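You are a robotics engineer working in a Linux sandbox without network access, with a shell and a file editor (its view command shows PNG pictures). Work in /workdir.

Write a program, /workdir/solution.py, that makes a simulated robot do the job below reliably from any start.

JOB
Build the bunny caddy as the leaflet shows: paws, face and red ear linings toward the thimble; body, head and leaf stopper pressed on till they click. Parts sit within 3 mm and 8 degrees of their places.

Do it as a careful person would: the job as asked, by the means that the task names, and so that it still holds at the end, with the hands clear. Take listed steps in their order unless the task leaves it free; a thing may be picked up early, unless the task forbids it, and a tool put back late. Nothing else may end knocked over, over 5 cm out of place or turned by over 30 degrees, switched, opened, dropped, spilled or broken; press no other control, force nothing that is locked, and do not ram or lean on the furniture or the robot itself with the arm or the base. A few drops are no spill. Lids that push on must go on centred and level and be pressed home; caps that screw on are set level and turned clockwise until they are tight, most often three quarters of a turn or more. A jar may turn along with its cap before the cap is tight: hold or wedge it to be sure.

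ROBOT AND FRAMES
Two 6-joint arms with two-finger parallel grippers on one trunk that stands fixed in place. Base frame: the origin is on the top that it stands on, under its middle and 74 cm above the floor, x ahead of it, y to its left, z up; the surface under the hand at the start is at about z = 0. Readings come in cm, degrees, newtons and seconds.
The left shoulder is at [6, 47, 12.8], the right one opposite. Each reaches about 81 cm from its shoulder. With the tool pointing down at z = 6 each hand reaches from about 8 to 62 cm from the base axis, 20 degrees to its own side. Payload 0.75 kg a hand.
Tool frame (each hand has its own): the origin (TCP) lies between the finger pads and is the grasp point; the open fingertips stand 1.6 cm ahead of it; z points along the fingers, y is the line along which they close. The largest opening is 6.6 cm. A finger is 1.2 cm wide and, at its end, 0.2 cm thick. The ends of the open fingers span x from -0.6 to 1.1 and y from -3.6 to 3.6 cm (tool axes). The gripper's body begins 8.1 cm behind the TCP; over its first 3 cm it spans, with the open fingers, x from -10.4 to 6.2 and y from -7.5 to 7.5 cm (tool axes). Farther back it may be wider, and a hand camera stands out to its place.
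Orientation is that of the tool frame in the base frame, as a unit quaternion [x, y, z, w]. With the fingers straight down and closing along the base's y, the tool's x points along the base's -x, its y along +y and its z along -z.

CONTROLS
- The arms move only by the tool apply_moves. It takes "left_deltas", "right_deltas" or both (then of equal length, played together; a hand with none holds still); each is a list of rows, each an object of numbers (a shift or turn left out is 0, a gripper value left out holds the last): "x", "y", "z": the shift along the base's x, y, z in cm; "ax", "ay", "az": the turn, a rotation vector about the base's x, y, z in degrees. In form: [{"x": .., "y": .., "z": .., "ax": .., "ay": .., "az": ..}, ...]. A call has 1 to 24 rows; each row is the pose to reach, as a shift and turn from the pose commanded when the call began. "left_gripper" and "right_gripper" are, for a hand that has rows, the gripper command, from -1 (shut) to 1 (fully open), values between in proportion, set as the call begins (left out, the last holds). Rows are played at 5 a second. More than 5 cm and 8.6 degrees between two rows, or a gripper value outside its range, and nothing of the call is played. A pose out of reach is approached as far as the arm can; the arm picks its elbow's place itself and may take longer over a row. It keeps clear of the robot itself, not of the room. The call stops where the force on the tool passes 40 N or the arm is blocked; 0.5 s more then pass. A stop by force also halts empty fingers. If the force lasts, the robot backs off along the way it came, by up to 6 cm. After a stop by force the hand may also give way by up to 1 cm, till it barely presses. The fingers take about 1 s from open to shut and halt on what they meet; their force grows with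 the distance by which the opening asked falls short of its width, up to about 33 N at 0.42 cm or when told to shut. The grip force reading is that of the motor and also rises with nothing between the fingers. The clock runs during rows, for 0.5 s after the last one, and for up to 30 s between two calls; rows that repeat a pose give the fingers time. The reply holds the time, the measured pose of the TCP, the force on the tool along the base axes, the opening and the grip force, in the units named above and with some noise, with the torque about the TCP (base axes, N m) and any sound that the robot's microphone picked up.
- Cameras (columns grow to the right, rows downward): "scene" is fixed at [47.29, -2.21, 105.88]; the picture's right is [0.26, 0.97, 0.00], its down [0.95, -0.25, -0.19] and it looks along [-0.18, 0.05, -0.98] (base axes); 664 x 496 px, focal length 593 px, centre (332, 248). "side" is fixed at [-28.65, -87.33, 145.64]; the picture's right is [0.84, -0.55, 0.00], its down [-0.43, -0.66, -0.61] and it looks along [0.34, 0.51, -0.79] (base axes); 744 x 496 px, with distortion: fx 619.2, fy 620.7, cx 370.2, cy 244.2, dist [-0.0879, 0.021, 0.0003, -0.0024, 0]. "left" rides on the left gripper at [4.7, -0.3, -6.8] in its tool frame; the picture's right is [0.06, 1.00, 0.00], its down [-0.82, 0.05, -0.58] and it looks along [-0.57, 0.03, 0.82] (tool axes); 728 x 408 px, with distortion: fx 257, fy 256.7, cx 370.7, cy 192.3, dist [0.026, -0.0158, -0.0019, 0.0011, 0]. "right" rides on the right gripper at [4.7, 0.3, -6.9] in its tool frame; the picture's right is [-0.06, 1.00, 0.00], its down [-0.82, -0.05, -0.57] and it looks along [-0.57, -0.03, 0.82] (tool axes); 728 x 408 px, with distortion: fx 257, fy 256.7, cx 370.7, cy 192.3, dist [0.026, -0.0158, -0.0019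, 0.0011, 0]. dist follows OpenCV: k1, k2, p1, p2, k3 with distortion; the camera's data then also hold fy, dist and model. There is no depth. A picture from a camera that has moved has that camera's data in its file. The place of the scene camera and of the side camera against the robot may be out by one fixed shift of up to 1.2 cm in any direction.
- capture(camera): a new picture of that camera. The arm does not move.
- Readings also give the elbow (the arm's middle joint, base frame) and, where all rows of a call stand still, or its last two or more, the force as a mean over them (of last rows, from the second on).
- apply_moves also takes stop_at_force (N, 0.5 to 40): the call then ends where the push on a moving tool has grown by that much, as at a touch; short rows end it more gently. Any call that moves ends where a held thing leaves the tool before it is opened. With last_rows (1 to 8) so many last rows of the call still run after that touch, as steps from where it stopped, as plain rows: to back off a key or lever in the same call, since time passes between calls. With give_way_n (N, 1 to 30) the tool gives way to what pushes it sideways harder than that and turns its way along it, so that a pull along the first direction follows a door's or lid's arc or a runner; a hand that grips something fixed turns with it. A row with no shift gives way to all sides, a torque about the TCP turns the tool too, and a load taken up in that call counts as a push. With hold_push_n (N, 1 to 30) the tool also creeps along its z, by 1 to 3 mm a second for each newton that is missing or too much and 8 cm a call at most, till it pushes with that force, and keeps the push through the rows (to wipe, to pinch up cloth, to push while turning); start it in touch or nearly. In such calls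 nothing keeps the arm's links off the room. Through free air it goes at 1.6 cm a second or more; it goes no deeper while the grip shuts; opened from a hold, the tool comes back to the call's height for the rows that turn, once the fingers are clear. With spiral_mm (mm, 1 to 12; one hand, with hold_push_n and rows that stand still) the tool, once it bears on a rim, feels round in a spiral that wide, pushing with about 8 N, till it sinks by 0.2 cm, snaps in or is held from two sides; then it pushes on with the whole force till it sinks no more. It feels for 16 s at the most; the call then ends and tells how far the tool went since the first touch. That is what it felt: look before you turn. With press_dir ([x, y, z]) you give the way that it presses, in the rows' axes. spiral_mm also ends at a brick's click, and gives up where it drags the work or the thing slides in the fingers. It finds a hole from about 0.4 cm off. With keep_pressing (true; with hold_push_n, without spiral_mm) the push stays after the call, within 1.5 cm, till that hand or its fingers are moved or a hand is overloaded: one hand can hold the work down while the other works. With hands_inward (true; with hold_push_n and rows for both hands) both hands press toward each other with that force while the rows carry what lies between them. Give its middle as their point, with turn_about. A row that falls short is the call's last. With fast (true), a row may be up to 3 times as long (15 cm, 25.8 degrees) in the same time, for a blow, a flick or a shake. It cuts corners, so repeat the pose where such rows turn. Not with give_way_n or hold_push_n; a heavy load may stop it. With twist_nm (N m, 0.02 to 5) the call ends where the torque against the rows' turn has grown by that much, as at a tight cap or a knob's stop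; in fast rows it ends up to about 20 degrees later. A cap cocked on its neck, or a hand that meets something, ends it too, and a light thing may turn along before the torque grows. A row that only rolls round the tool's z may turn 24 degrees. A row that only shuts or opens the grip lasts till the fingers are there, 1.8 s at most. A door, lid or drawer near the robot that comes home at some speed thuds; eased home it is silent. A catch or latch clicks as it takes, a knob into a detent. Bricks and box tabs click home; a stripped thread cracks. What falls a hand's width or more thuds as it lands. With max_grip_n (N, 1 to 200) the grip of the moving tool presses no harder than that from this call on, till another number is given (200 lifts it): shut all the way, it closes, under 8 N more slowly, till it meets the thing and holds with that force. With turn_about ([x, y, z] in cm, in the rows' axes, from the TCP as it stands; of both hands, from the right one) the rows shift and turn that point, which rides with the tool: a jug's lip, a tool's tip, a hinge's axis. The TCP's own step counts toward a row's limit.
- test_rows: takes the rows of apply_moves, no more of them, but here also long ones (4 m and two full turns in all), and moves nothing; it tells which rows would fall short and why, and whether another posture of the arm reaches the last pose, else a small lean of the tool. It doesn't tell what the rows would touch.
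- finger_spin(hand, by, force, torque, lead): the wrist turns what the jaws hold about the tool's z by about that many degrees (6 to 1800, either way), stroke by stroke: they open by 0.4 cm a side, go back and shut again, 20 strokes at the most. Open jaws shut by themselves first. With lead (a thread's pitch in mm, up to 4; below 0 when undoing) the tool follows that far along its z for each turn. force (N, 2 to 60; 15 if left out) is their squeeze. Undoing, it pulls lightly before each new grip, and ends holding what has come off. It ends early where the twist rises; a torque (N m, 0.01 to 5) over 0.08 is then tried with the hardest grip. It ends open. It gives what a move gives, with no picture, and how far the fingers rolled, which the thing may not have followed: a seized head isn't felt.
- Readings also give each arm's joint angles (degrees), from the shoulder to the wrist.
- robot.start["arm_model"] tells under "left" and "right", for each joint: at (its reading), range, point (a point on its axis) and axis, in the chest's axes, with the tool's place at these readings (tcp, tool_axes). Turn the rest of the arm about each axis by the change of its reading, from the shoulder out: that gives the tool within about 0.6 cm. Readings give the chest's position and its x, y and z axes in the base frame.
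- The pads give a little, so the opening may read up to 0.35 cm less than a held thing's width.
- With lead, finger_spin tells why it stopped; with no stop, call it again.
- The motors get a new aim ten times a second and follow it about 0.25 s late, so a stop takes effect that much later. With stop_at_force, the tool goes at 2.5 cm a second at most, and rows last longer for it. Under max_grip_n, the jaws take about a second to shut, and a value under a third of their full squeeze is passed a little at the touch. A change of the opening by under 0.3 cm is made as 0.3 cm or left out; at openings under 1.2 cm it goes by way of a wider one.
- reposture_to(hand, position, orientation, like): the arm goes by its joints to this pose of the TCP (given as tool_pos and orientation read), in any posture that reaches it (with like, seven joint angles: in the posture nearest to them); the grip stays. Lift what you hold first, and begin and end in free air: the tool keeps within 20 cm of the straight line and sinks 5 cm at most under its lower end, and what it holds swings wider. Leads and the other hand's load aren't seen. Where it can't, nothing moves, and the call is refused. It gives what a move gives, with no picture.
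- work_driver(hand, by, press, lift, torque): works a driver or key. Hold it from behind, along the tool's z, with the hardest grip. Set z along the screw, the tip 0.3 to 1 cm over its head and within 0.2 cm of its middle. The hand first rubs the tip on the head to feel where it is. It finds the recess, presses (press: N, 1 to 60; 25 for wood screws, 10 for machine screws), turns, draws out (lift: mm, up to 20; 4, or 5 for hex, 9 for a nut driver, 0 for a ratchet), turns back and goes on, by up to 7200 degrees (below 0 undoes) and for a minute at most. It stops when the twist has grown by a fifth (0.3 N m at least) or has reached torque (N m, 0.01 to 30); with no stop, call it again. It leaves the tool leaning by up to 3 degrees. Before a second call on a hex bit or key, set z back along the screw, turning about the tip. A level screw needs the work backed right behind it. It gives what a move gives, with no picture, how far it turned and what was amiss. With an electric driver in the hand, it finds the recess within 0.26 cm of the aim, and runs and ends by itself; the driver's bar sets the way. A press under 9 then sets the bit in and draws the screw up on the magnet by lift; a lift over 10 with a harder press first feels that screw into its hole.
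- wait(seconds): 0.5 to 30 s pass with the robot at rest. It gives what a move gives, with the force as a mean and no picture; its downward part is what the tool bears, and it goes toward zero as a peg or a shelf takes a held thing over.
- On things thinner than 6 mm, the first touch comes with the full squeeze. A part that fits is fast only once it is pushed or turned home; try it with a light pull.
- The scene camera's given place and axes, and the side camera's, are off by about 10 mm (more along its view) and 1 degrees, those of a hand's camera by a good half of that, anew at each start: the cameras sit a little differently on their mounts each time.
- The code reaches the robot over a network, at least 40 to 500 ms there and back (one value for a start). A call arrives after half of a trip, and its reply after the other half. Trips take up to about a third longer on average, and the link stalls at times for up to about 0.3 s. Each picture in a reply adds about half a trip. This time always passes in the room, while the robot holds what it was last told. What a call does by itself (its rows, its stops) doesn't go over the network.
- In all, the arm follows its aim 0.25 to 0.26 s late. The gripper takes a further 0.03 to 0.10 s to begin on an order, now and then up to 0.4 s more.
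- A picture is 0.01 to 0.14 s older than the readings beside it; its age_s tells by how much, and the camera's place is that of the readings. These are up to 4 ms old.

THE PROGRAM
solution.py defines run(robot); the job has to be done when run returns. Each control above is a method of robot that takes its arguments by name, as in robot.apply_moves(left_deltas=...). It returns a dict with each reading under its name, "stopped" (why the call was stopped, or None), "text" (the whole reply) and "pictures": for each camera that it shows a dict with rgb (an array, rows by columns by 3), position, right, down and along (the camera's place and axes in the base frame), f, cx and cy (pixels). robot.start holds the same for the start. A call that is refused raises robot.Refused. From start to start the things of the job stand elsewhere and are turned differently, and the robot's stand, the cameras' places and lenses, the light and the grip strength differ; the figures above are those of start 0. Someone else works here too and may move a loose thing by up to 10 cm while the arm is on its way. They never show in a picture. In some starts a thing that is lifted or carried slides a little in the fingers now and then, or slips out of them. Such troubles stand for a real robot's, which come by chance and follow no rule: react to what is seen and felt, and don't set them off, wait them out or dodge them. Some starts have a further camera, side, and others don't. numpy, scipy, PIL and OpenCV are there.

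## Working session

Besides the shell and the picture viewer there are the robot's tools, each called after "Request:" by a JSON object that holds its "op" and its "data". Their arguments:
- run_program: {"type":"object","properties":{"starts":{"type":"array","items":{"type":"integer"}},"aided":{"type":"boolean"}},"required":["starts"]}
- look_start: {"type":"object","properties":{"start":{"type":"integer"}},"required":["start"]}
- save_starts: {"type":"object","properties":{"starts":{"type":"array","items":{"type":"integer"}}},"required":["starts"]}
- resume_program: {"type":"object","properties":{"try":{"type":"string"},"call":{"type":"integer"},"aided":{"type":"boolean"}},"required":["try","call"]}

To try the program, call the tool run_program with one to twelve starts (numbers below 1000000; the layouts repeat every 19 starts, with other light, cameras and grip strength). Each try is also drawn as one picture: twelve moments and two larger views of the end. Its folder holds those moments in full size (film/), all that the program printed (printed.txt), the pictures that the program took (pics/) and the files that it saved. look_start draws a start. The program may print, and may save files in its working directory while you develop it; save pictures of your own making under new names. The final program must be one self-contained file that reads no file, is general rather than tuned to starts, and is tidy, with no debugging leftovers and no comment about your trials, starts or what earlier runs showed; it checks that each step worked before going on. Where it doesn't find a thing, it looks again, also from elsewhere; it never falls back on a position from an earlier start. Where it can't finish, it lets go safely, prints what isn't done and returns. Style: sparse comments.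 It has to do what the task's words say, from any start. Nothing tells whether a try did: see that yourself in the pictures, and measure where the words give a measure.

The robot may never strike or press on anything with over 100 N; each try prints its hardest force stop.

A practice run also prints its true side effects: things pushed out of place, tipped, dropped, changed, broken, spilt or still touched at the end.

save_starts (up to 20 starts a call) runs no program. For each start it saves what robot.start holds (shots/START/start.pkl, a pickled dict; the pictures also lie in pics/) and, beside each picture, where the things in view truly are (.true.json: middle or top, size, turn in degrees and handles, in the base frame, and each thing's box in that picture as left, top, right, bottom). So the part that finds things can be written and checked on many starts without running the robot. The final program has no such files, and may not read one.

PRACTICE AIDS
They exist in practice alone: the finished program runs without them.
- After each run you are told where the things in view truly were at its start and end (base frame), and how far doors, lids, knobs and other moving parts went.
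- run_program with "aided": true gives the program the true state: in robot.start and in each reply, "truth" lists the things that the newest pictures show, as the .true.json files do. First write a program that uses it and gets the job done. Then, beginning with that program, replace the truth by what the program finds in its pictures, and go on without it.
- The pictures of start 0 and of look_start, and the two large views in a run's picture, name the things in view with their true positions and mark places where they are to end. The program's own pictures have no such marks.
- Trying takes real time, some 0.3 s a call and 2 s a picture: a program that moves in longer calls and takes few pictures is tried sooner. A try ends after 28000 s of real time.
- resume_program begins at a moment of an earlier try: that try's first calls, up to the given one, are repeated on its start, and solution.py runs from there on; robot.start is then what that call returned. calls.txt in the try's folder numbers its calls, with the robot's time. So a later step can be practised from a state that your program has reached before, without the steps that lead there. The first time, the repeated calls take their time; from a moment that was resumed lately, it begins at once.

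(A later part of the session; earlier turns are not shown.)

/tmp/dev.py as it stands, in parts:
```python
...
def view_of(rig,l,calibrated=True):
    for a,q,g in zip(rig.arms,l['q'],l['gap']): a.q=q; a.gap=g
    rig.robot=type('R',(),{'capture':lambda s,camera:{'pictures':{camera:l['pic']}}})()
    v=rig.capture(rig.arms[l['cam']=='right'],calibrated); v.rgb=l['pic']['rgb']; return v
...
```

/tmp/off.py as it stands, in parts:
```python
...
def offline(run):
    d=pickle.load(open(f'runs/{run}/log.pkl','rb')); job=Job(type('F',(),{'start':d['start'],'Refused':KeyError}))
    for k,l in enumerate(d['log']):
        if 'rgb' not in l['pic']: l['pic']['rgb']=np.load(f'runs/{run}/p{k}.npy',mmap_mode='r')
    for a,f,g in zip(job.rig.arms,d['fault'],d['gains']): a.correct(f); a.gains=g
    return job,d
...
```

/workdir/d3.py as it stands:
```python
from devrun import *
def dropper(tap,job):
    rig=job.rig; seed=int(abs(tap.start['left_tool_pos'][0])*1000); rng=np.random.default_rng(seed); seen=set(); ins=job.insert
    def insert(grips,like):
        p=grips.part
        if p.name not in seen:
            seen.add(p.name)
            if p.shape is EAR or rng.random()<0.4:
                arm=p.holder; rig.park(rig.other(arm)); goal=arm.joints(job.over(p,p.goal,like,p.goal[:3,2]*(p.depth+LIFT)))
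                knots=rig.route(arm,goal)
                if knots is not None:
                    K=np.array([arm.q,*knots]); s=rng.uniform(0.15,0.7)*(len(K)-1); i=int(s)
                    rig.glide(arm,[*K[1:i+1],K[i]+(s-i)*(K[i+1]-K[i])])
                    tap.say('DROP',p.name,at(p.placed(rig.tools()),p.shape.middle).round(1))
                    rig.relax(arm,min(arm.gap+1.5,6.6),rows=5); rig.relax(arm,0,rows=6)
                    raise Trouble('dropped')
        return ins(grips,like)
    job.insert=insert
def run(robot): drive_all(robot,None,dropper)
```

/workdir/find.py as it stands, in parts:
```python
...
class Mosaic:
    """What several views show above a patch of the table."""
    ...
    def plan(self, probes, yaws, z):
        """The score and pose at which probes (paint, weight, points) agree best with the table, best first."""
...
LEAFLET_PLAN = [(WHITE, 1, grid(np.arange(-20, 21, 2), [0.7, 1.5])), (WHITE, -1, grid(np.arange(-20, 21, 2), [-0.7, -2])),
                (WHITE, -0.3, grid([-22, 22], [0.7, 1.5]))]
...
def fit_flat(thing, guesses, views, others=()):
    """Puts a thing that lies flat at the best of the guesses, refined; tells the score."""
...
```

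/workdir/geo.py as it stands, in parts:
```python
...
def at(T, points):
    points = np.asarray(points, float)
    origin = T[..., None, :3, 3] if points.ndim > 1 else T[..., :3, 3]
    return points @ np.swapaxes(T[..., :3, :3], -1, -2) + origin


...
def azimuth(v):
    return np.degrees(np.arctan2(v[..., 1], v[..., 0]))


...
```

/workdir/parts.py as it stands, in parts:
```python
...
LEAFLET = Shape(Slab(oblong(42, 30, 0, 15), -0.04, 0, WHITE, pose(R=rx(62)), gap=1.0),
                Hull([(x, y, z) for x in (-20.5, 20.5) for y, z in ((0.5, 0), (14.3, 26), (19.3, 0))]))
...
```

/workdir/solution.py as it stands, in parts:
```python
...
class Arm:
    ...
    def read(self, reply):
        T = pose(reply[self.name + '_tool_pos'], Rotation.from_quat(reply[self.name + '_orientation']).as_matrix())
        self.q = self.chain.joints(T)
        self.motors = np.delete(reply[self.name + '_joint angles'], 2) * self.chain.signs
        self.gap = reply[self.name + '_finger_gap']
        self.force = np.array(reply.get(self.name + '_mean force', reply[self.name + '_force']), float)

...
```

```bash
cd /workdir && ./b devrun.py d3.py && python -c "import ast;ast.parse(open('solution.py').read())" && cat sm.sh && cat rig.py
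```

```text
# sm.sh NNN : notable lines of each try
for d in runs/$1_start*; do echo "== ${d#runs/} $(tail -1 $d/dev.txt | cut -c1-60)"; grep -E "TROUBLE|DROP|DRAG|FAILED|FOUND|SURVEY|STOPPED|CRASH|MOVED|LOST|REST|put_down| False (left|right)|close look|False\) (True|False)|regard . False" $d/dev.txt | grep -v "advance TROUBLE the .* is not where\|pick TROUBLE\|find TROUBLE\|confirm TROUBLE xx" | cut -c1-${2:-150} | awk '{k=$0; sub(/^ *[0-9]+ p[0-9]+ */,"",k); if(seen[k]++<2) print}' | head -${3:-25}; done
from arm import *


# ---------------------------------------------------------------- moving and looking

# What a move puts up with: cm aside, cm in height, degrees.
ROUGH, SNUG, STRAIGHT, FINE = (np.repeat(row, (2, 1, 3)) for row in
                               ((0.15, 0.2, 1.5), (0.08, 0.08, 1.2), (0.08, 0.05, 0.5), (0.04, 0.06, 1)))
STRETCHED, FELL_SHORT = 23, 'it fell short'


class Rig:
    """Both arms and their cameras among the things on the table."""

    def __init__(self, robot):
        self.robot = robot
        self.arms = [Arm(robot.start, name) for name in ('left', 'right')]
        self.random = np.random.default_rng(0)
        self.things = []
        self.fixtures = [(POLE, np.eye(4))] + [(PEDESTAL, pose(arm.chain.shoulder * [1, 1, 0])) for arm in self.arms]
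        self.unknown = []
        self.heard = []

    def other(self, arm):
        return self.arms[1 - self.arms.index(arm)]

    def tools(self):
        return {arm: arm.tool() for arm in self.arms}

    def solids(self, without=()):
        tools = self.tools()
        return [(t.shape, t.placed(tools)) for t in self.things if t.pose is not None and t not in without]

    def clearance(self, arm, q, gap=None, without=(), alone=False, load=None):
        """The least gap between the arm at each q and everything else, apart from the things in without."""
        centres, radii, own = arm.spheres(q, arm.gap if gap is None else gap)
        if load is not None:
            beads, sizes = load.shape.beads
            centres = np.concatenate([at(arm.tool(q) @ load.pose, beads), centres], -2)
            radii = np.r_[sizes, radii]
        room = self.solids((*without, arm.load)) + self.unknown + self.fixtures
        least = np.minimum(np.minimum(gaps(room, centres, radii), centres[..., 2] - radii).min(-1), own)
        if not alone:
            least = np.minimum(least, self.apart(centres, radii, self.other(arm)))
        return np.where(arm.chain.room(q) > min(0, arm.chain.room(arm.q) - 0.5), least, -9)

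    @staticmethod
    def apart(centres, radii, other, q=None):
        theirs, sizes, _ = other.spheres(other.q if q is None else q, other.gap)
        theirs, sizes = theirs[1::2], sizes[1::2] + 0.5
        squares = (centres ** 2).sum(-1)[..., None] + (theirs ** 2).sum(-1) - 2 * centres @ theirs.T
        return ((np.sqrt(np.maximum(squares, 0)) - sizes).min(-1) - radii).min(-1) - 1

    def take(self, reply):
        for arm in self.arms:
            arm.read(reply)
        self.heard += [reply['heard']] if reply.get('heard') else []
        return reply

    def play(self, arm, path, gap=None):
        """Commands these joint vectors in turn; tells why the move stopped, if it did."""
        grip = {} if gap is None else {arm.name + '_gripper': float(np.clip(2 * gap / WIDEST - 1, -1, 1))}
        path = np.array([arm.command, *path])
        counts = 1 + strides(arm.chain.tool(path), 4.7, 8.1).astype(int)
        path = np.vstack([np.linspace(a, b, n + 1)[1:] for a, b, n in zip(path, path[1:], counts)])
        for i in range(0, len(path), 20):
            origin, piece = arm.chain.tool(arm.command), path[i:i + 20]
            rows = [dict(zip(('x', 'y', 'z', 'ax', 'ay', 'az'), offset(T, origin).tolist()))
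                    for T in arm.chain.tool(piece)]
            reply = self.take(self.robot.apply_moves(**{arm.name + '_deltas': rows}, **grip))
            arm.command = piece[-1]
            short = any(words in reply['text'] for words in ('commanded pose is now', 'out of reach'))
            if reply['stopped'] or short or arm.motors[2] < STRETCHED:
                self.bend(arm)
                arm.command = arm.q
                return reply['stopped'] or FELL_SHORT
        return None

    def bend(self, arm):
        """Bends the elbow if it is nearly straight, where rows could make it go over."""
        if arm.motors[2] < STRETCHED:
            q = arm.motors + (45 - arm.motors[2]) * np.array([0, -0.55, 1, 0, -0.45, 0])
            T = arm.chain.tool(q)
            with suppress(self.robot.Refused):
                self.take(self.robot.reposture_to(
                    hand=arm.name, position=T[:3, 3].tolist(), orientation=Rotation.from_matrix(T[:3, :3]).as_quat().tolist(),
                    like=np.insert(q * arm.chain.signs, 2, 0).tolist()))

    def drive(self, arm, path, harmless=None):
        stopped = self.play(arm, path)
        if stopped not in (None, harmless):
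            raise Trouble(f'the {arm.name} arm was stopped: {stopped}')
        return stopped

    def glide(self, arm, knots):
        """Moves through the joint vectors knots, easing in and out; tells whether the arm got there."""
        knots = np.array([arm.command, *knots])
        s = np.linspace(0, len(knots) - 1, 20 * len(knots))
        fine = np.stack([np.interp(s, np.arange(len(knots)), joint) for joint in knots.T], 1)
        rows = np.maximum(strides(arm.chain.tool(fine), 4.4, 7.6), np.abs(np.diff(fine, axis=0)).max(1) / 10)
        way = np.r_[0, np.cumsum(rows + 1e-9)]
        n = int(np.ceil(way[-1])) + 2
        speed = np.minimum(np.minimum(np.arange(n) + 1, np.arange(n, 0, -1)), 3)
        marks = np.cumsum(speed) / speed.sum() * way[-1]
        path = np.stack([np.interp(marks, way, joint) for joint in fine.T], 1)
        if self.drive(arm, [*path, path[-1]], FELL_SHORT):
            return False
        arm.anchor(np.sign(path[-1] - path[-3]) * (np.abs(path[-1] - path[-3]) > 0.6))
        return True

    def slide(self, arm, T):
        """Moves the tool straight to T, leading each joint by its lag."""
        here = arm.tool()
        way = offset(T, here)
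        n = int(max(norm(way[:3]) / 0.6, norm(way[3:]) / 4)) + 1
        path = arm.joints(np.array([nudged(here, way * k / n) for k in range(n + 1)]))
        rate = np.diff(path, axis=0)
        if arm.chain.room(path).min() < -2 or np.abs(rate).max() > 15:
            raise Trouble(f'the {arm.name} arm cannot reach there')
        ways = np.sign(rate) * (np.abs(rate) * n > STIR)
        path = path[1:] + arm.lead(ways)
        self.drive(arm, [*path, path[-1], path[-1]])
        return ways[-1]

    def servo(self, arm, T, tolerance, point=(0, 0, 0), rounds=6):
        """Brings that point of the tool to its place at T through free air; tells the error left, in tolerances."""
        far = offset(T, arm.tool())
        if norm(far[:3]) > 0.7 or norm(far[3:]) > 2.5:
            arm.anchor(self.slide(arm, T))
        for left in range(rounds, -1, -1):
            here, before = arm.tool(), arm.q
            error = np.r_[at(T, point) - at(here, point), offset(T, here)[3:]]
            step = arm.trim(error, at(here, point), tolerance, arm.lead())
            if np.abs(error / tolerance).max() < 1 or not left or not step.any():
                return np.abs(error / tolerance).max()
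            ways = np.sign(step)
            turning = ways * (arm.command - before) < -0.5 * arm.lag
            self.drive(arm, [np.where(ways, before + 0.9 * step + ways * arm.lag, arm.command)] * 3)
            short = ways * (0.9 * step - arm.q + before)
            arm.lag = np.clip(arm.lag + 0.3 * short * turning, 0.5 * LAG, 1.6 * LAG)
            arm.anchor(ways)

    def sink(self, arm, T, axis, tip, mouth, floor, force):
        """Feeds the tool's point tip down the axis through its place at T, closely steered while it is above mouth.

        Ends at floor or where it is held up with about that force, and tells the height that it got to.
        """
        def height():
            return (at(arm.tool(), tip) - at(T, tip)) @ axis

        lead, behind, waits = arm.lead(), 0, 3
        for _ in range(45):
            here, before = arm.tool(), height()
            free = before > mouth + 0.3
            if before < floor or behind > (1.3 if free else force / 10):
                break
            aside = at(T, tip) + before * axis - at(here, tip)
            if not free and (before < mouth or behind):
                aside = unit(aside) * max(norm(aside) - 0.25, 0) * (not behind)
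            feed = 0.5 if before > mouth + 0.9 or floor + 1 < before < mouth - 0.4 else 0.25
            if waits and mouth < before < mouth + 0.5 and norm(aside) > 0.07:
                feed, waits = 0, waits - 1
            error = np.r_[0.75 * aside - feed * axis, offset(T, here)[3:] * (not behind)]
            step = arm.trim(error, at(here, tip), FINE if abs(before - mouth - 0.15) < 0.45 else STRAIGHT, lead)
            ways = np.sign(step)
            lead, earlier = np.where(ways, ways * arm.lag, lead), lead
            self.drive(arm, [arm.command + step + lead - earlier] * 3)
            gained = before - height()
            if gained > 0.6 * feed > 0:
                behind = 0
                if free:
                    arm.command = arm.q + lead
            elif feed:
                behind += feed - gained
        return height()

    def push(self, arm, tip, most=36):
        """Pushes down with the tool's point tip, harder and harder, till something clicks or gives way."""
        start, q, point, heard = arm.command, arm.q, at(arm.tool(), tip), len(self.heard)
        for force in np.arange(4, 70, 3):
            start = start + 0.7 * (q - arm.q) * [1, 0, 1, 1, 1, 1]
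            stopped = self.play(arm, [start + arm.strain(-UP * force, point)] * 4)
            if stopped or len(self.heard) > heard or arm.force[2] > most or norm(at(arm.tool(), tip) - point) > 0.8:
                break

    def clicked(self):
        return any('snap' in sound or 'click' in sound for sound in self.heard)

    def relax(self, arm, gap=None, rows=1):
        """Commands the pose that the arm has got to, so that it neither creeps nor presses."""
        self.play(arm, [arm.q] * rows, gap)

    def route(self, arm, goal, tries=40, margin=1.5):
        """Joint vectors that lead clear of everything to goal, or None; two trees grow from the ends till they meet."""
        start = arm.q
        ends, tools = self.clearance(arm, np.array([start, goal]), load=arm.load), arm.tool(np.array([start, goal]))

        def toward(a, b):
            q = a + (b - a) * np.linspace(0, 1, 3 + int(np.abs(b - a).max() / 2.5))[:, None]
            away = norm(arm.tool(q)[:, None, :3, 3] - tools[:, :3, 3])
            free = self.clearance(arm, q, load=arm.load) >= np.minimum(margin, (ends - 0.15 + 0.15 * away).min(1))
            return b if free.all() else q[max(free.argmin() - 1, 0)]

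        def length(a, b):
            return norm((a - b) * [1, 1, 1, 0.4, 0.4, 0.2])

        def grow(tree, via):
            nearest = min(tree, key=lambda way: length(way[-1], via))
            for way in [tree[0]] + [nearest] * (nearest is not tree[0]):
                tree.append(way + [toward(way[-1], via)])
                if tree[-1][-1] is via:
                    return tree[-1]
            return None

        def shortened(knots):
            far = next((k for k in range(len(knots) - 1, 1, -1) if toward(knots[0], knots[k]) is knots[k]), 1)
            return [knots[far]] + (shortened(knots[far:]) if far < len(knots) - 1 else [])

        if toward(start, goal) is goal:
            return [goal]
        backed = [arm.joints(shifted(T @ pose(-UP * back), rise * (UP + 0.5 * unit(arm.chain.shoulder - T[:3, 3]))))
                  for T in tools for back, rise in ((0, 5), (0, 10), (0, 16), (5, 0), (8, 5))]
        share, stray = self.random.uniform([[[-0.2]], [[0.3]]], 1.2, (2, 3 * tries, 1))
        vias = start + (goal - start) * share.clip(0, 1) + stray * self.random.normal(
            [0, -10, -6, 0, 0, 0], [15, 15, 18, 30, 30, 35], (3 * tries, 6))
        vias = np.vstack([*backed, arm.home, vias])
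        vias = vias[(self.clearance(arm, vias, load=arm.load) >= margin) & (arm.chain.room(vias) > 3)][:tries]
        trees = [[start]], [[goal]]
        vias[:40] = vias[np.argsort(length(vias[:40], start) + length(vias[:40], goal))]
        for via in vias:
            out, back = (grow(tree, via) for tree in trees)
            if out and back:
                return shortened(out + back[-2::-1])
        return None

    def travel(self, arm, goal):
        for _ in range(3):
            knots = self.route(arm, goal) or self.route(arm, goal, 200) or self.route(arm, goal, 200, 0.8)
            if knots is None:
                break
            if self.glide(arm, knots):
                return
        raise Trouble(f'no free way for the {arm.name} arm')

    def park(self, arm):
        """Takes the arm home, the other one first if that is in its way, and opens an empty hand there."""
        if np.abs(arm.q - arm.home).max() > 3:
            knots, other = self.route(arm, arm.home, 120), self.other(arm)
            if knots is None and np.abs(other.q - other.home).max() > 3:
                self.go_to_one(other, [other.home])
            if knots is None or not self.glide(arm, knots):
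                self.travel(arm, arm.home)
        if arm.load is None and arm.gap < WIDEST - 0.5:
            self.relax(arm, WIDEST, rows=4)

    def narrow(self, arm, gap):
        """Closes the empty hand to gap, at home if something may stand between the fingers here."""
        if self.clearance(arm, np.tile(arm.q, (8, 1)), np.linspace(gap, arm.gap, 8)).min() < 0.8:
            self.park(arm)
        if gap < arm.gap - 0.3:
            self.relax(arm, gap, rows=4)

    def capture(self, arm, calibrated=True):
        picture = self.robot.capture(camera=arm.name)['pictures'][arm.name]
        T = arm.tool() @ arm.mount
        if arm.gains is None:
            arm.gains = white_balance(View(picture, T))
        robot = self.fixtures + self.other(arm).bulk() + (arm.bulk() if calibrated else [])
        view = View(picture, T, arm.gains, self.tools(), robot)
        view.q = arm.q
        if not calibrated:
            view.block_dark()
        return view

    def viewpoints(self, arm, targets, distances, elevations, off_axis=(8, 52), n=9000):
        """Random joint vectors from which the camera has one of the targets that far off the tool's axis."""
        def between(span):
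            return self.random.uniform(*span, n)

        sight = leaning(between((-180, 180)), 90 - between(elevations), between((-180, 180)))
        R = sight @ rx(between((-12, 12))) @ ry(between(off_axis))
        targets = np.reshape(targets, (-1, 3))
        eyes = targets[self.random.integers(len(targets), size=n)] - sight[:, :, 2] * between(distances)[:, None]
        q = arm.joints(pose(eyes - R @ arm.mount[:3, 3], R))
        q = q[(arm.chain.room(q) > 3) & (np.abs(q[:, [0, 3]]) < (100, 120)).all(1) & (eyes[:, 0] < 62)][:1000]
        return q[self.clearance(arm, q) >= 1.5]

    def go_to_one(self, arm, choices):
        """Travels to the first of these joint vectors that has a free way."""
        for q in choices[:6]:
            knots = self.route(arm, q)
            if knots is not None and self.glide(arm, knots):
                return True
        return False

    def watch(self, arm, probes, earlier=(), hidden=(), distances=(11, 19), elevations=(25, 88)):
        """A close view of the points probes, from where it adds most to the views from the earlier eyes."""
        point = probes.mean(0)
        q = self.viewpoints(arm, point, distances, elevations)[:500]
        if not len(q):
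            return None
        eyes = (arm.tool(q) @ arm.mount)[:, :3, 3]
        framed, distance = in_sight(arm, q, probes)
        solids = self.solids(hidden) + self.fixtures + self.other(arm).bulk()
        clear = np.array([cast_all(solids, p, unit(eyes - p))[0] for p in probes]).T > distance
        seen = (framed & clear).mean(1)

        def information(eye):
            u = unit(eye - point)
            return (np.eye(3) - u[..., None] * u[..., None, :]) * (15 / norm(eye - point))[..., None, None] ** 2

        total = 0.15 * np.eye(3) + sum(map(information, earlier)) + information(eyes) * seen[:, None, None] ** 3
        doubt = np.log(np.linalg.det(total[:, :2, :2]) * np.linalg.det(total))
        order = np.argsort(0.12 * effort(arm, q) - doubt)
        if self.go_to_one(arm, q[order[seen[order] > max(0.25, 0.7 * seen.max())]]):
            self.relax(arm)
            return self.capture(arm)
        return None


def effort(arm, q):
    """Roughly the seconds that a move to q takes."""
    return np.abs((q - arm.q) * [1, 1, 1, 0.7, 0.7, 0.6]).max(-1) / 30


def in_sight(arm, q, X):
    """Which points the camera at each q has in the free part of its picture, and their distances."""
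    T = arm.tool(q)
    rays = at(inv(T), X) - arm.mount[:3, 3]
    C = rays @ arm.mount[:3, :3]
    framed = (np.abs(C[..., 0]) < 1.3 * C[..., 2]) & (np.abs(C[..., 1]) < 0.68 * C[..., 2])
    past_tips = C[..., 1] < -0.21 * C[..., 2]
    between_fingers = np.abs(rays[..., 1]) < 0.044 * arm.gap * norm(rays)
    return framed & (past_tips | between_fingers), norm(rays)
```

Request:
{"op": "run_program", "data": {"starts": [47,54,39,56], "aided": true}}

```text
start 47: the program ran to its end; ended at 809 s after 443 calls; force stops 0; side effects: none; picture: runs/024_start47/film.png
truly, at the start (base frame, cm): caddy base middle [27.7, 4.7, 3.7], turned -89.0 degrees; bunny collar middle [26.2, 32.4, 1.3], turned -88.0 degrees; wooden ear middle [34.6, 35.7, 4.4], turned -88.0 degrees; wooden ear middle [34.8, 28.7, 4.4], turned -88.0 degrees; pincushion middle [29.5, -18.7, 2.8], turned 45.0 degrees; wooden spool middle [42.8, -26.4, 1.6], turned -99.0 degrees; thimble middle [13.7, 2.8, 1.1], turned 50.0 degrees; carrot needle tube middle [2.7, -14.2, 3.2], turned 38.0 degrees; bunny body middle [10.6, 32.0, 2.0], turned 167.0 degrees; bunny head middle [49.1, 33.2, 2.4], turned -86.0 degrees; leaf stopper middle [19.8, -41.8, 0.8], turned -86.0 degrees; bunny parts board middle [27.7, 32.0, 1.1], turned -88.0 degrees; caddy notions parts board middle [28.6, -24.4, 1.2], turned -90.0 degrees; leaflet middle [55.3, 4.8, 13.3], turned -84.0 degrees
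truly, at the end (base frame, cm): caddy base middle [27.6, 4.7, 3.7], turned -89.0 degrees; bunny collar middle [29.4, 4.8, 9.0], turned 138.0 degrees; wooden ear middle [41.2, 27.2, 0.8], turned -84.0 degrees; wooden ear middle [34.9, 28.7, 4.4], turned -91.0 degrees; pincushion middle [29.5, -18.7, 2.8], turned 45.0 degrees; wooden spool middle [42.8, -26.4, 1.6], turned -99.0 degrees; thimble middle [13.7, 2.8, 1.1], turned 50.0 degrees; carrot needle tube middle [2.7, -14.2, 3.2], turned 38.0 degrees; bunny body middle [29.9, 4.7, 6.5], turned -89.0 degrees; bunny head middle [29.4, 4.7, 11.8], turned -90.0 degrees; leaf stopper middle [19.8, -41.8, 0.8], turned -86.0 degrees; bunny parts board middle [27.7, 32.0, 1.1], turned -88.0 degrees; doll quilt middle [29.1, -53.2, 1.9], its own corners [[26.7, -57.5, 0.1], [20.2, -52.1, 0.1], [42.2, -53.3, 0.1], [37.4, -64.7, 0.1]], 26% lying open; caddy notions parts board middle [28.6, -24.4, 1.2], turned -90.0 degrees
Stopped: gave up on the right ear: no grip was found for the right ear
done 3 calls 443 pics 85

start 54: the program ran to its end; ended at 673 s after 232 calls; force stops 0; side effects: none; picture: runs/024_start54/film.png
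truly, at the start (base frame, cm): caddy base middle [28.9, -8.4, 3.7], turned -84.0 degrees; bunny collar middle [30.3, 21.5, 1.3], turned -85.0 degrees; wooden ear middle [38.6, 25.2, 4.4], turned -85.0 degrees; wooden ear middle [39.1, 18.2, 4.4], turned -85.0 degrees; pincushion middle [42.3, -49.9, 2.6], turned 40.0 degrees; wooden spool middle [42.6, -15.8, 2.1], turned 57.0 degrees; thimble middle [48.9, -44.6, 1.1], turned 141.0 degrees; carrot needle tube middle [25.4, -39.6, 4.0], turned -75.0 degrees; bunny body middle [46.8, 12.2, 2.0], turned 16.0 degrees; bunny head middle [15.8, 33.2, 2.4], turned -70.0 degrees; leaf stopper middle [16.4, -35.4, 0.8], turned 169.0 degrees; caddy notions parts board middle [29.6, -38.8, 1.2], turned -87.0 degrees; bunny parts board middle [31.9, 21.1, 1.1], turned -85.0 degrees; doll quilt middle [34.1, -63.2, 1.9], its own corners [[31.7, -67.5, 0.1], [25.2, -62.1, 0.1], [47.2, -63.3, 0.1], [42.4, -74.7, 0.1]], 26% lying open; leaflet middle [61.6, -5.9, 13.3], turned -90.0 degrees
truly, at the end (base frame, cm): caddy base middle [28.9, -8.4, 3.7], turned -84.0 degrees; bunny collar middle [30.3, 21.5, 1.3], turned -85.0 degrees; wooden ear middle [38.6, 25.2, 4.4], turned -85.0 degrees; wooden ear middle [39.1, 18.2, 4.4], turned -85.0 degrees; pincushion middle [42.3, -49.9, 2.6], turned 40.0 degrees; wooden spool middle [42.6, -15.8, 2.1], turned 57.0 degrees; thimble middle [48.9, -44.6, 1.1], turned 141.0 degrees; carrot needle tube middle [25.4, -39.6, 4.0], turned -75.0 degrees; bunny body middle [46.8, 12.2, 2.0], turned 16.0 degrees; bunny head middle [15.8, 33.2, 2.4], turned -70.0 degrees; leaf stopper middle [16.4, -35.4, 0.8], turned 169.0 degrees; caddy notions parts board middle [29.6, -38.8, 1.2], turned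 -87.0 degrees; bunny parts board middle [31.9, 21.1, 1.1], turned -85.0 degrees; doll quilt middle [34.1, -63.2, 1.9], its own corners [[31.7, -67.5, 0.1], [25.2, -62.1, 0.1], [47.2, -63.3, 0.1], [42.4, -74.7, 0.1]], 26% lying open
Stopped: gave up on the body: there is no way to get at the body
done 0 calls 232 pics 83

start 39: the program ran to its end; ended at 2206 s after 1168 calls; force stops 0; side effects: none; picture: runs/024_start39/film.png
truly, at the start (base frame, cm): caddy base middle [26.7, 2.9, 3.7], turned -98.0 degrees; bunny collar middle [29.0, 33.6, 1.3], turned -85.0 degrees; wooden ear middle [37.1, 37.4, 4.4], turned -85.0 degrees; wooden ear middle [37.8, 30.4, 4.4], turned -85.0 degrees; pincushion middle [39.7, -2.2, 2.0], turned 31.0 degrees; wooden spool middle [26.9, -33.7, 2.9], turned 126.0 degrees; thimble middle [31.2, -45.5, 1.1], turned 41.0 degrees; carrot needle tube middle [41.6, 12.0, 3.2], turned -154.0 degrees; bunny body middle [16.2, 24.1, 2.0], turned -153.0 degrees; bunny head middle [21.7, 48.2, 2.4], turned 151.0 degrees; leaf stopper middle [13.8, -17.8, 0.8], turned 81.0 degrees; caddy notions parts board middle [27.7, -25.5, 1.2], turned -90.0 degrees; leaflet middle [56.7, -1.5, 13.3], turned -87.0 degrees; bunny parts board middle [30.5, 33.3, 1.1], turned -85.0 degrees
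truly, at the end (base frame, cm): caddy base middle [25.9, 2.6, 3.7], turned -98.0 degrees; bunny collar middle [27.7, 2.3, 9.0], turned 76.0 degrees; wooden ear middle [27.9, 4.4, 16.1], turned -93.0 degrees; wooden ear middle [27.6, 0.4, 16.1], turned -94.0 degrees; pincushion middle [25.7, 9.9, 3.6], turned 35.0 degrees; wooden spool middle [27.1, -4.9, 4.4], turned 141.0 degrees; thimble middle [21.6, 2.2, 3.4], turned -167.0 degrees; carrot needle tube middle [21.4, -3.9, 3.9], turned -46.0 degrees; bunny body middle [28.2, 2.3, 6.5], turned -94.0 degrees; bunny head middle [27.7, 2.4, 11.8], turned -94.0 degrees; leaf stopper middle [21.4, -3.9, 7.9], turned -112.0 degrees; bunny parts board middle [30.3, 33.3, 1.1], turned -85.0 degrees; doll quilt middle [29.1, -53.2, 1.9], its own corners [[26.7, -57.5, 0.1], [20.2, -52.1, 0.1], [42.3, -53.2, 0.1], [37.5, -64.7, 0.1]], 26% lying open; caddy notions parts board middle [27.7, -25.5, 1.2], turned -90.0 degrees
done 10 calls 1168 pics 221

start 56: the program ran to its end; ended at 1674 s after 746 calls; force stops 0; side effects: none; picture: runs/024_start56/film.png
truly, at the start (base frame, cm): caddy base middle [31.3, 0.6, 3.7], turned -94.0 degrees; bunny collar middle [33.7, 30.1, 1.3], turned -74.0 degrees; wooden ear middle [41.1, 35.3, 4.4], turned -74.0 degrees; wooden ear middle [43.0, 28.6, 4.4], turned -74.0 degrees; pincushion middle [17.9, -29.6, 2.5], turned -10.0 degrees; wooden spool middle [46.5, -22.2, 2.1], turned -84.0 degrees; thimble middle [38.8, -19.3, 1.9], turned -89.0 degrees; carrot needle tube middle [16.8, -5.0, 3.2], turned -85.0 degrees; bunny body middle [28.6, 24.4, 2.8], turned -57.0 degrees; bunny head middle [24.8, 37.4, 3.2], turned 36.0 degrees; leaf stopper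 middle [16.1, -15.8, 0.8], turned 92.0 degrees; bunny parts board middle [35.3, 30.1, 1.1], turned -74.0 degrees; caddy notions parts board middle [30.1, -29.4, 1.2], turned -88.0 degrees; leaflet middle [61.6, -0.9, 13.3], turned -89.0 degrees; doll quilt middle [34.1, -53.2, 1.9], its own corners [[31.7, -57.5, 0.1], [25.2, -52.1, 0.1], [47.3, -53.2, 0.1], [42.5, -64.7, 0.1]], 26% lying open
truly, at the end (base frame, cm): caddy base middle [31.2, 0.7, 3.7], turned -94.0 degrees; bunny collar middle [33.0, 0.7, 9.0], turned 105.0 degrees; wooden ear middle [40.7, 35.3, 4.4], turned -75.0 degrees; wooden ear middle [43.3, 22.9, 1.9], turned -165.0 degrees; pincushion middle [17.9, -29.6, 2.5], turned -10.0 degrees; wooden spool middle [46.5, -22.2, 2.1], turned -84.0 degrees; thimble middle [38.8, -19.3, 1.9], turned -89.0 degrees; carrot needle tube middle [16.8, -5.0, 3.2], turned -85.0 degrees; bunny body middle [33.5, 0.6, 6.5], turned -96.0 degrees; bunny head middle [33.0, 0.6, 11.8], turned -93.0 degrees; leaf stopper middle [16.1, -15.8, 0.8], turned 92.0 degrees; caddy notions parts board middle [30.1, -29.4, 1.2], turned -88.0 degrees; doll quilt middle [34.1, -53.2, 1.9], its own corners [[31.7, -57.5, 0.1], [25.2, -52.1, 0.1], [47.3, -53.2, 0.1], [42.5, -64.7, 0.1]], 26% lying open; bunny parts board middle [34.9, 30.0, 1.1], turned -75.0 degrees
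Stopped: gave up on the right ear: no grip was found for the right ear
done 3 calls 746 pics 158
```

```bash
cd /workdir && ./sm.sh 024 190 40
```

```text
== 024_start39 1168 p221   servo glide [0.1 0.1 0.7] clear 2.0 planned 2.0
 101 p32  pick body True right REST score -4.3 tilts 57 45 h 1.3 cost 0.99 w 5.38 gap 5.29
 116 p33  put_down body [ 24.  -21.    5.1]
 205 p45  DROP collar [35.1 17.9 12.9]
 207 p45  advance TROUBLE dropped
 224 p50    close look collar [35.2 17.7  0.3] 2
 224 p50  FOUND collar [35.3 17.8  0.4] tilt 0 ([35.4, 17.2, 0.5], -148.0, 0)
 362 p70  DROP right ear [35.2  9.1 16.2]
 364 p70  advance TROUBLE dropped
 380 p75    close look right ear [36.6  7.8  0.6] 2
 386 p77    close look right ear [45.8 13.9  1. ] 2
 392 p79    close look right ear [46.3  9.4  1. ] 2
 411 p86    close look right ear [36.9  4.5  0.4] 2
 411 p86  FOUND right ear [36.9  4.5  0.5] tilt 89 ([36.9, 4.0, 0.3], -176.0, 90)
 425 p86  DRAGGED right ear
 425 p86  advance TROUBLE no grip was found for the right ear
 443 p91    close look right ear [26.2 -6.4  4.1] 2
 451 p93    close look right ear [43.  12.9  1.2] 2
 457 p95    close look right ear [35.2  7.   0.7] 2
 475 p101   close look right ear [37.2  4.9  0.3] 2
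 475 p101 FOUND right ear [36.9  4.5  0.5] tilt 83 ([36.9, 3.9, 0.3], -176.0, 90)
 488 p101 DRAGGED right ear
 488 p101 advance TROUBLE no grip was found for the right ear
 504 p106   close look right ear [37.8  5.   1.4] 2
 504 p106 FOUND right ear [37.   4.5  0.4] tilt 90 ([36.9, 3.9, 0.3], -176.0, 90)
 534 p111   close look right ear [45.1 11.9  1.7] 2
 542 p113   close look right ear [25.8 -7.5  3.1] 2
 550 p115   close look right ear [36.9  4.5  0.4] 2
 550 p115 FOUND right ear [37.   4.5  0.7] tilt 92 ([37.0, 3.9, 0.3], -176.0, 90)
 573 p117 pick right ear True left REST score -6.1 tilts 11 6 h 4.6 cost 2.22 w 2.04 gap 1.96
 591 p118 put_down right ear [12.7  5.8  0.6]
 671 p131 DROP left ear [36.4 18.2 15.2]
 689 p136   close look left ear [39.4 22.4  0.9] 2
 695 p138   close look left ear [45.5 16.   1.7] 2
 701 p140   close look left ear [37.4 23.   1.2] 2
 701 p140 FOUND left ear [37.4 23.   1.3] tilt 84 ([37.6, 22.5, 1.1], -4.0, 90)
 708 p142 pick left ear False left seat score -6.5 tilts 36 50 h 4.6 cost 2.22 w 2.04 gap 3.89
 827 p160 DROP spool [ 30.9 -24.3   9.1]
 846 p165   close look spool [ 26.5 -23.8   2.5] 2
 846 p165 FOUND spool [ 26.5 -23.8   2.5] tilt 90 ([26.3, -24.2, 2.4], 90.0, 90)
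 981 p186 DROP carrot [27.9 -9.  22.3]
== 024_start47  440 p85    servo glide [ 0.7 -0.3  0.9] clear 2.0 planned 2
 280 p60  DROP right ear [38.3 28.6 14.2]
 282 p60  advance TROUBLE dropped
 299 p65    close look right ear [38.2 27.8  1.5] 2
 299 p65  FOUND right ear [38.2 27.8  1.8] tilt 66 ([38.7, 27.6, 1.6], -70.0, 69)
 313 p65  DRAGGED right ear
 313 p65  advance TROUBLE no grip was found for the right ear
 331 p70    close look right ear [39.2 27.4  1.5] 2
 331 p70  FOUND right ear [39.3 27.4  1.4] tilt 69 ([39.8, 27.3, 1.4], -85.0, 72)
 346 p70  DRAGGED right ear
 346 p70  advance TROUBLE no grip was found for the right ear
 362 p75    close look right ear [39.7 27.4  0.9] 2
 362 p75  FOUND right ear [39.7 27.4  1. ] tilt 78 ([40.2, 27.3, 0.9], -84.0, 80)
 391 p80    close look right ear [40.2 27.4  0.8] 2
 391 p80  FOUND right ear [40.3 27.4  0.9] tilt 81 ([40.7, 27.3, 0.8], -84.0, 81)
 420 p85    close look right ear [40.2 27.5  1.1] 2
 420 p85  FOUND right ear [40.4 27.4  1.4] tilt 85 ([40.8, 27.3, 0.8], -84.0, 81)
 437 p85  mount TROUBLE gave up on the right ear: no grip was found for the right ear
 437 p85  STOPPED gave up on the right ear: no grip was found for the right ear
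== 024_start54  230 p83    servo glide [ 0.5 -0.4  1.2] clear 2.0 planned 2
 142 p58  SURVEY missed leaflet
 142 p58  advance TROUBLE no grip was found for the body
 158 p63    close look body [47.  12.1  2. ] 2
 158 p63  FOUND body [47.  12.1  2.1] tilt 102 ([46.8, 12.2, 2.0], 16.0, 101)
 158 p63  drag TROUBLE there is no way to get at the body
 158 p63  advance TROUBLE there is no way to get at the body
 174 p68    close look body [47.  12.1  2. ] 2
 174 p68  FOUND body [47.  12.1  2. ] tilt 102 ([46.8, 12.2, 2.0], 16.0, 101)
 174 p68  drag TROUBLE there is no way to get at the body
 174 p68  advance TROUBLE there is no way to get at the body
 190 p73  FOUND body [47.  12.1  2. ] tilt 102 ([46.8, 12.2, 2.0], 16.0, 101)
 207 p78    close look body [47.1 12.1  2. ] 2
 207 p78  FOUND body [47.  12.1  2. ] tilt 101 ([46.8, 12.2, 2.0], 16.0, 101)
 224 p83  FOUND body [47.1 12.1  2. ] tilt 101 ([46.8, 12.2, 2.0], 16.0, 101)
 226 p83  mount TROUBLE gave up on the body: there is no way to get at the body
 226 p83  STOPPED gave up on the body: there is no way to get at the body
== 024_start56  746 p158   servo glide [ 0.1  0.1 -0. ] clear 2.0 planned 2
  81 p30    close look left ear [41.1 35.   4.3] 2
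 155 p59  SURVEY missed leaflet
 172 p61  pick body True left REST score -7.5 tilts 57 45 h 1.3 cost 2.00 w 5.38 gap 5.22
 191 p62  put_down body [16.   4.3  4.2]
 342 p82  DROP head [33.4 26.6 16.2]
 344 p82  advance TROUBLE dropped
 402 p103   close look head [ 7.9 -7.2  2.5] 2
 402 p103 FOUND head [ 7.9 -7.2  2.4] tilt 117 ([8.3, -7.0, 2.4], 177.0, 117)
 446 p112   front False extra calls 12 TROUBLE
 446 p112 INSERT FAILED head
 463 p113 put_down head [16.   4.8  2.6]
 471 p115 pick head False right seat score -2.7 tilts 18 48 h 2.2 cost 0.16 w 5.2 gap 6.6
 566 p128 DROP right ear [42.8 24.4  9.4]
 568 p128 advance TROUBLE dropped
 585 p133   close look right ear [42.9 23.5  2.1] 2
 585 p133 FOUND right ear [42.9 23.5  2.2] tilt 73 ([42.9, 23.9, 2.1], -170.0, 74)
 597 p133 DRAGGED right ear
 597 p133 advance TROUBLE no grip was found for the right ear
 614 p138   close look right ear [43.  23.3  2.1] 2
 614 p138 FOUND right ear [42.9 23.3  2.1] tilt 73 ([43.0, 23.7, 2.0], -170.0, 74)
 626 p138 DRAGGED right ear
 626 p138 advance TROUBLE no grip was found for the right ear
 643 p143   close look right ear [42.9 23.2  2.1] 2
 643 p143 FOUND right ear [43.  23.1  2.1] tilt 75 ([43.0, 23.6, 2.0], -170.0, 75)
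 674 p148   close look right ear [43.  23.1  2.2] 2
 674 p148 FOUND right ear [43.  23.1  2.2] tilt 76 ([43.0, 23.5, 2.0], -170.0, 75)
 674 p148 drag TROUBLE there is no way to get at the right ear
 674 p148 advance TROUBLE there is no way to get at the right ear
 689 p153   close look right ear [43.  23.2  2.1] 2
 689 p153 FOUND right ear [43.  23.1  2.5] tilt 67 ([43.0, 23.5, 2.0], -170.0, 75)
 723 p158   close look right ear [43.2 22.9  2. ] 2
 723 p158 FOUND right ear [43.2 22.8  2.4] tilt 69 ([43.2, 23.3, 1.9], -166.0, 76)
 738 p158 mount TROUBLE gave up on the right ear: no grip was found for the right ear
 738 p158 STOPPED gave up on the right ear: no grip was found for the right ear
```

```bash
cd /workdir && grep -l "SURVEY missed leaflet" runs/*/dev.txt; cat off.py; cat > t42.py <<'E'
# leaflet finding offline
from off import *
for run in sys.argv[1:]:
    run=run.replace('runs/','').replace('/log.pkl',''); job,d=offline(run); L=[l for l in d['log'] if l['tag']=='']; sc=job.scout
    tr=[t for l in L for t in l['truth'] or [] if t['name']=='leaflet']
    views=[view_of(job.rig,l) for l in L[:30]]
    gs=Mosaic(views).plan(LEAFLET_PLAN, np.arange(-110, -69, 2), 0)[:4]; out=[]
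    for g in gs:
        s=fit_flat(sc.leaflet,[g],views); out.append(f'{g[:2,3]} {azimuth(g[:3,0]):.0f} -> {s:.2f} {at(sc.leaflet.pose,LEAFLET.middle)[:2].round(1)}')
    print(run,len(L),tr and (tr[0]['centre'][:2],tr[0]['yaw']),' | '.join(out[:3]),flush=True)
E
OMP_NUM_THREADS=1 python t42.py 024_start54 024_start56 023_start54 023_start56 024_start39 024_start47
```

```text
runs/024_start54/dev.txt
runs/024_start56/dev.txt
from dev import *
from devrun import *
import find
TN={'body':'bunny body','collar':'bunny collar','head':'bunny head','thimble':'thimble','spool':'wooden spool','pincushion':'pincushion','carrot':'carrot needle tube','leaf stopper':'leaf stopper','left ear':'wooden ear','right ear':'wooden ear','base':'caddy base'}
def offline(run):
    d=pickle.load(open(f'runs/{run}/log.pkl','rb')); job=Job(type('F',(),{'start':d['start'],'Refused':KeyError}))
    for k,l in enumerate(d['log']):
        if 'rgb' not in l['pic']: l['pic']['rgb']=np.load(f'runs/{run}/p{k}.npy',mmap_mode='r')
    for a,f,g in zip(job.rig.arms,d['fault'],d['gains']): a.correct(f); a.gains=g
    return job,d
def set_things(job,th):
    for a in job.rig.arms: a.load=None
    for t in job.rig.things:
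        t.pose,h=th[t.name]; t.holder=h and job.rig.arms[h=='right']
        if h: t.holder.load=t
024_start54 58 ([61.6, -5.9], -90.0) [-10.  -27.5] -90 -> 0.22 [  0.3 -27.5] | [ 19.5 -44.5] -86 -> 0.22 [ 29.  -43.7] | [-10.  29.] -90 -> 0.04 [-0.8 28. ]
024_start56 59 ([61.6, -0.9], -89.0) [-10.  22.] -90 -> 0.01 [-0.4 22. ] | [-10.   8.] -88 -> 0.00 [-0.4  8.3] | [52. -2.] -90 -> 0.61 [61.9 -1.5]
023_start54 30 ([61.6, -5.9], -90.0) [-10.   -6.5] -90 -> 0.09 [-0.6 -6.5] | [-10. -16.] -90 -> 0.02 [ -0.8 -16.2] | [ 20. -49.] -86 -> 0.21 [ 29.3 -48.3]
023_start56 31 ([61.6, -0.9], -89.0) [-10.    3.5] -90 -> 0.39 [-0.1  3.5] | [-10.  -23.5] -90 -> 0.33 [ -0.5 -23.5] | [52. -1.] -90 -> 0.60 [61.6 -1.5]
024_start39 30 ([56.7, -1.5], -87.0) [47.  -1.5] -86 -> 0.49 [56.9 -0.7] | [ 16.5 -35.5] -92 -> 0.28 [ 27.1 -35.8] | [-10.  -20.5] -90 -> 0.05 [ -0.5 -20.1]
024_start47 29 ([55.3, 4.8], -84.0) [45.5  4. ] -84 -> 0.61 [55.4  5. ] | [16. 42.] -88 -> 0.26 [25.8 42.3] | [-10.   23.5] -90 -> 0.35 [ 0.6 23.5]
```

```bash
cd /workdir && sed -i 's/gs=Mosaic(views).plan(LEAFLET_PLAN, np.arange(-110, -69, 2), 0)\[:4\]/gs=[T for T in Mosaic(views).plan(LEAFLET_PLAN, np.arange(-110, -69, 2), 0) if T[0,3]>30 and abs(T[1,3])<30][:3]/' t42.py && export OMP_NUM_THREADS=1 && (python t42.py $(ls runs/02[34]*/log.pkl) > /tmp/a.txt &) ; python t42.py $(ls runs/02[02]*/log.pkl); cat /tmp/a.txt
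```

```text
020_start16 31 ([61.6, -5.9], -90.0) [52.5 -6. ] -90 -> 0.58 [62.1 -6. ] | [ 37.5 -29. ] -84 -> 0.06 [ 47.7 -27.8] | [39.  7.] -98 -> 0.04 [48.4  5.9]
020_start20 32 ([56.7, -1.5], -87.0) [47.  -1.5] -86 -> 0.52 [56.8 -0.9] | [ 35.  -11.5] -82 -> 0.03 [ 44.7 -10.3] | [67.5 24.5] -70 -> 0.07 [76.1 28. ]
020_start24 31 ([56.0, -0.2], -88.0) [46.5  0. ] -88 -> 0.65 [56.6 -0.1]
020_start25 29 ([62.4, -0.4], -90.0) [53.  -0.5] -90 -> 0.62 [62.6 -0.6] | [40.5 25.5] -92 -> 0.11 [50.6 25.1] | [41. 11.] -86 -> 0.11 [50.7 10.7]
020_start26 31 ([61.3, -0.1], -92.0) [52.  0.] -92 -> 0.55 [61.6  0.3] | [41.  14.5] -88 -> 0.05 [50.4 14.9] | [ 36.5 -17. ] -80 -> 0.12 [ 47.  -15.3]
020_start36 29 ([59.1, 4.9], -92.0) [48.5  5.5] -92 -> 0.56 [58.7  5. ] | [ 62.5 -15.5] -102 -> 0.06 [ 71.9 -17.8] | [64. -6.] -98 -> 0.09 [73.6 -7.1]
020_start40 34 ([61.3, 4.0], -91.0) [51.5  5. ] -92 -> 0.57 [61.5  4.3] | [41.5 12.5] -98 -> 0.06 [51.3 11.3] | [ 39.5 -13. ] -80 -> 0.07 [ 49.1 -11. ]
020_start41 34 ([59.9, 2.3], -89.0) [50.  2.] -88 -> 0.47 [59.9  2.3] | [ 39. -29.] -84 -> 0.16 [ 48.6 -27.9] | [ 37.5 -14.5] -86 -> 0.09 [ 47.3 -13.5]
020_start46 31 ([56.9, 10.7], -88.0) [46.5 11. ] -88 -> 0.47 [56.3 10.8] | [34. -9.] -88 -> 0.09 [43.3 -8.7] | [34.5 19. ] -98 -> 0.11 [44.8 17.8]
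022_start38 30 ([62.3, -3.1], -88.0) [52.  -3.5] -88 -> 0.62 [62.  -2.9] | [ 40. -16.] -74 -> 0.03 [ 49.3 -13.2]
022_start42 29 ([61.7, 4.6], -88.0) [52.  5.] -88 -> 0.46 [62.   4.7] | [ 39.5 -11. ] -86 -> 0.04 [ 49.  -10.3]
022_start47 30 ([55.3, 4.8], -84.0) [45.5  4. ] -84 -> 0.52 [55.4  5.1] | [ 60. -13.] -110 -> 0.07 [ 69.6 -16.3] | [62.5 -4.5] -96 -> 0.06 [72.7 -4. ]
022_start48 30 ([55.5, -0.2], -91.0) [45.5  0. ] -92 -> 0.57 [55.2 -1. ] | [37. 24.] -90 -> 0.07 [46.2 24.2] | [ 35. -18.] -82 -> 0.06 [ 44.3 -16.9]
022_start49 33 ([57.3, 8.1], -91.0) [47.5  8. ] -92 -> 0.76 [57.6  7.5] | [ 37.5 -11.5] -92 -> 0.07 [ 47. -12.] | [ 61.5 -17. ] -72 -> 0.13 [ 71.1 -13.4]
022_start50 29 ([61.6, -11.9], -89.0) [ 51.5 -12. ] -88 -> 0.42 [ 61.7 -11.7] | [39.5  7. ] -96 -> 0.09 [49.2  5.9]
022_start51 29 ([61.0, 7.9], -95.0) [52.   9.5] -96 -> 0.66 [61.9  7.8] | [37.5 26. ] -110 -> 0.07 [46.3 22.5]
022_start52 29 ([56.9, -5.5], -89.0) [47.5 -5.5] -88 -> 0.49 [57.2 -5. ] | [37.  15.5] -92 -> 0.13 [46.3 15.6] | [ 36.5 -22.5] -88 -> 0.05 [ 46.3 -22.2]
022_start53 31 ([63.0, 7.5], -90.0) [53.5  8. ] -90 -> 0.57 [64.   7.3] | [ 32. -22.] -98 -> 0.06 [ 41.6 -23.3] | [41.5 20. ] -98 -> 0.06 [51.6 18.6]
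023_start39 31 ([56.7, -1.5], -87.0) [47.  -1.5] -86 -> 0.53 [56.9 -0.8] | [ 35. -11.] -82 -> 0.07 [44.9 -9.3] | [35.5 14.5] -102 -> 0.07 [44.9 12.6]
023_start47 31 ([55.3, 4.8], -84.0) [45.5  4. ] -84 -> 0.49 [55.4  5.1] | [ 36.5 -14. ] -88 -> 0.05 [ 46.1 -14.1] | [62.5 -4.5] -100 -> 0.09 [71.6 -6.4]
023_start49 33 ([57.3, 8.1], -91.0) [47.5  8.5] -92 -> 0.62 [57.6  7.8] | [ 37.  -11.5] -88 -> 0.05 [ 47.  -11.5] | [38.   0.5] -94 -> 0.05 [47.8 -0.5]
023_start54 30 ([61.6, -5.9], -90.0) [52.5 -7. ] -92 -> 0.52 [62.3 -5.9] | [ 38.5 -28. ] -88 -> 0.05 [ 47.9 -27.4] | [37.5 -4.5] -94 -> 0.03 [46.9 -4.9]
023_start55 57 ([59.1, 4.9], -92.0) [48.5  5.5] -92 -> 0.58 [58.6  5.2] | [ 42.5 -27.5] -110 -> 0.07 [ 51.8 -31. ]
023_start56 31 ([61.6, -0.9], -89.0) [52. -1.] -90 -> 0.60 [61.6 -1.5] | [ 38.  -19.5] -88 -> 0.06 [ 48.2 -19.1]
024_start39 30 ([56.7, -1.5], -87.0) [47.  -1.5] -86 -> 0.49 [56.9 -0.7] | [ 35.  -11.5] -82 -> 0.07 [ 44.5 -10.1] | [35.5 14.5] -102 -> 0.07 [44.7 12.6]
024_start47 29 ([55.3, 4.8], -84.0) [45.5  4. ] -84 -> 0.61 [55.4  5. ] | [ 35.5 -10. ] -82 -> 0.03 [45.  -8.4] | [61.5  5.5] -86 -> 0.10 [71.5  6.2]
024_start54 58 ([61.6, -5.9], -90.0) [52. -8.] -88 -> 0.62 [62.1 -6. ] | [ 37.5 -28. ] -84 -> 0.11 [ 47.2 -27. ] | [38.5  5. ] -100 -> 0.02 [48.4  3.7]
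024_start56 59 ([61.6, -0.9], -89.0) [52. -2.] -90 -> 0.61 [61.9 -1.5] | [ 38.  -19.5] -88 -> 0.08 [ 47.6 -18.8] | [ 38.  -27.5] -88 -> 0.08 [ 47.9 -26.9]
```

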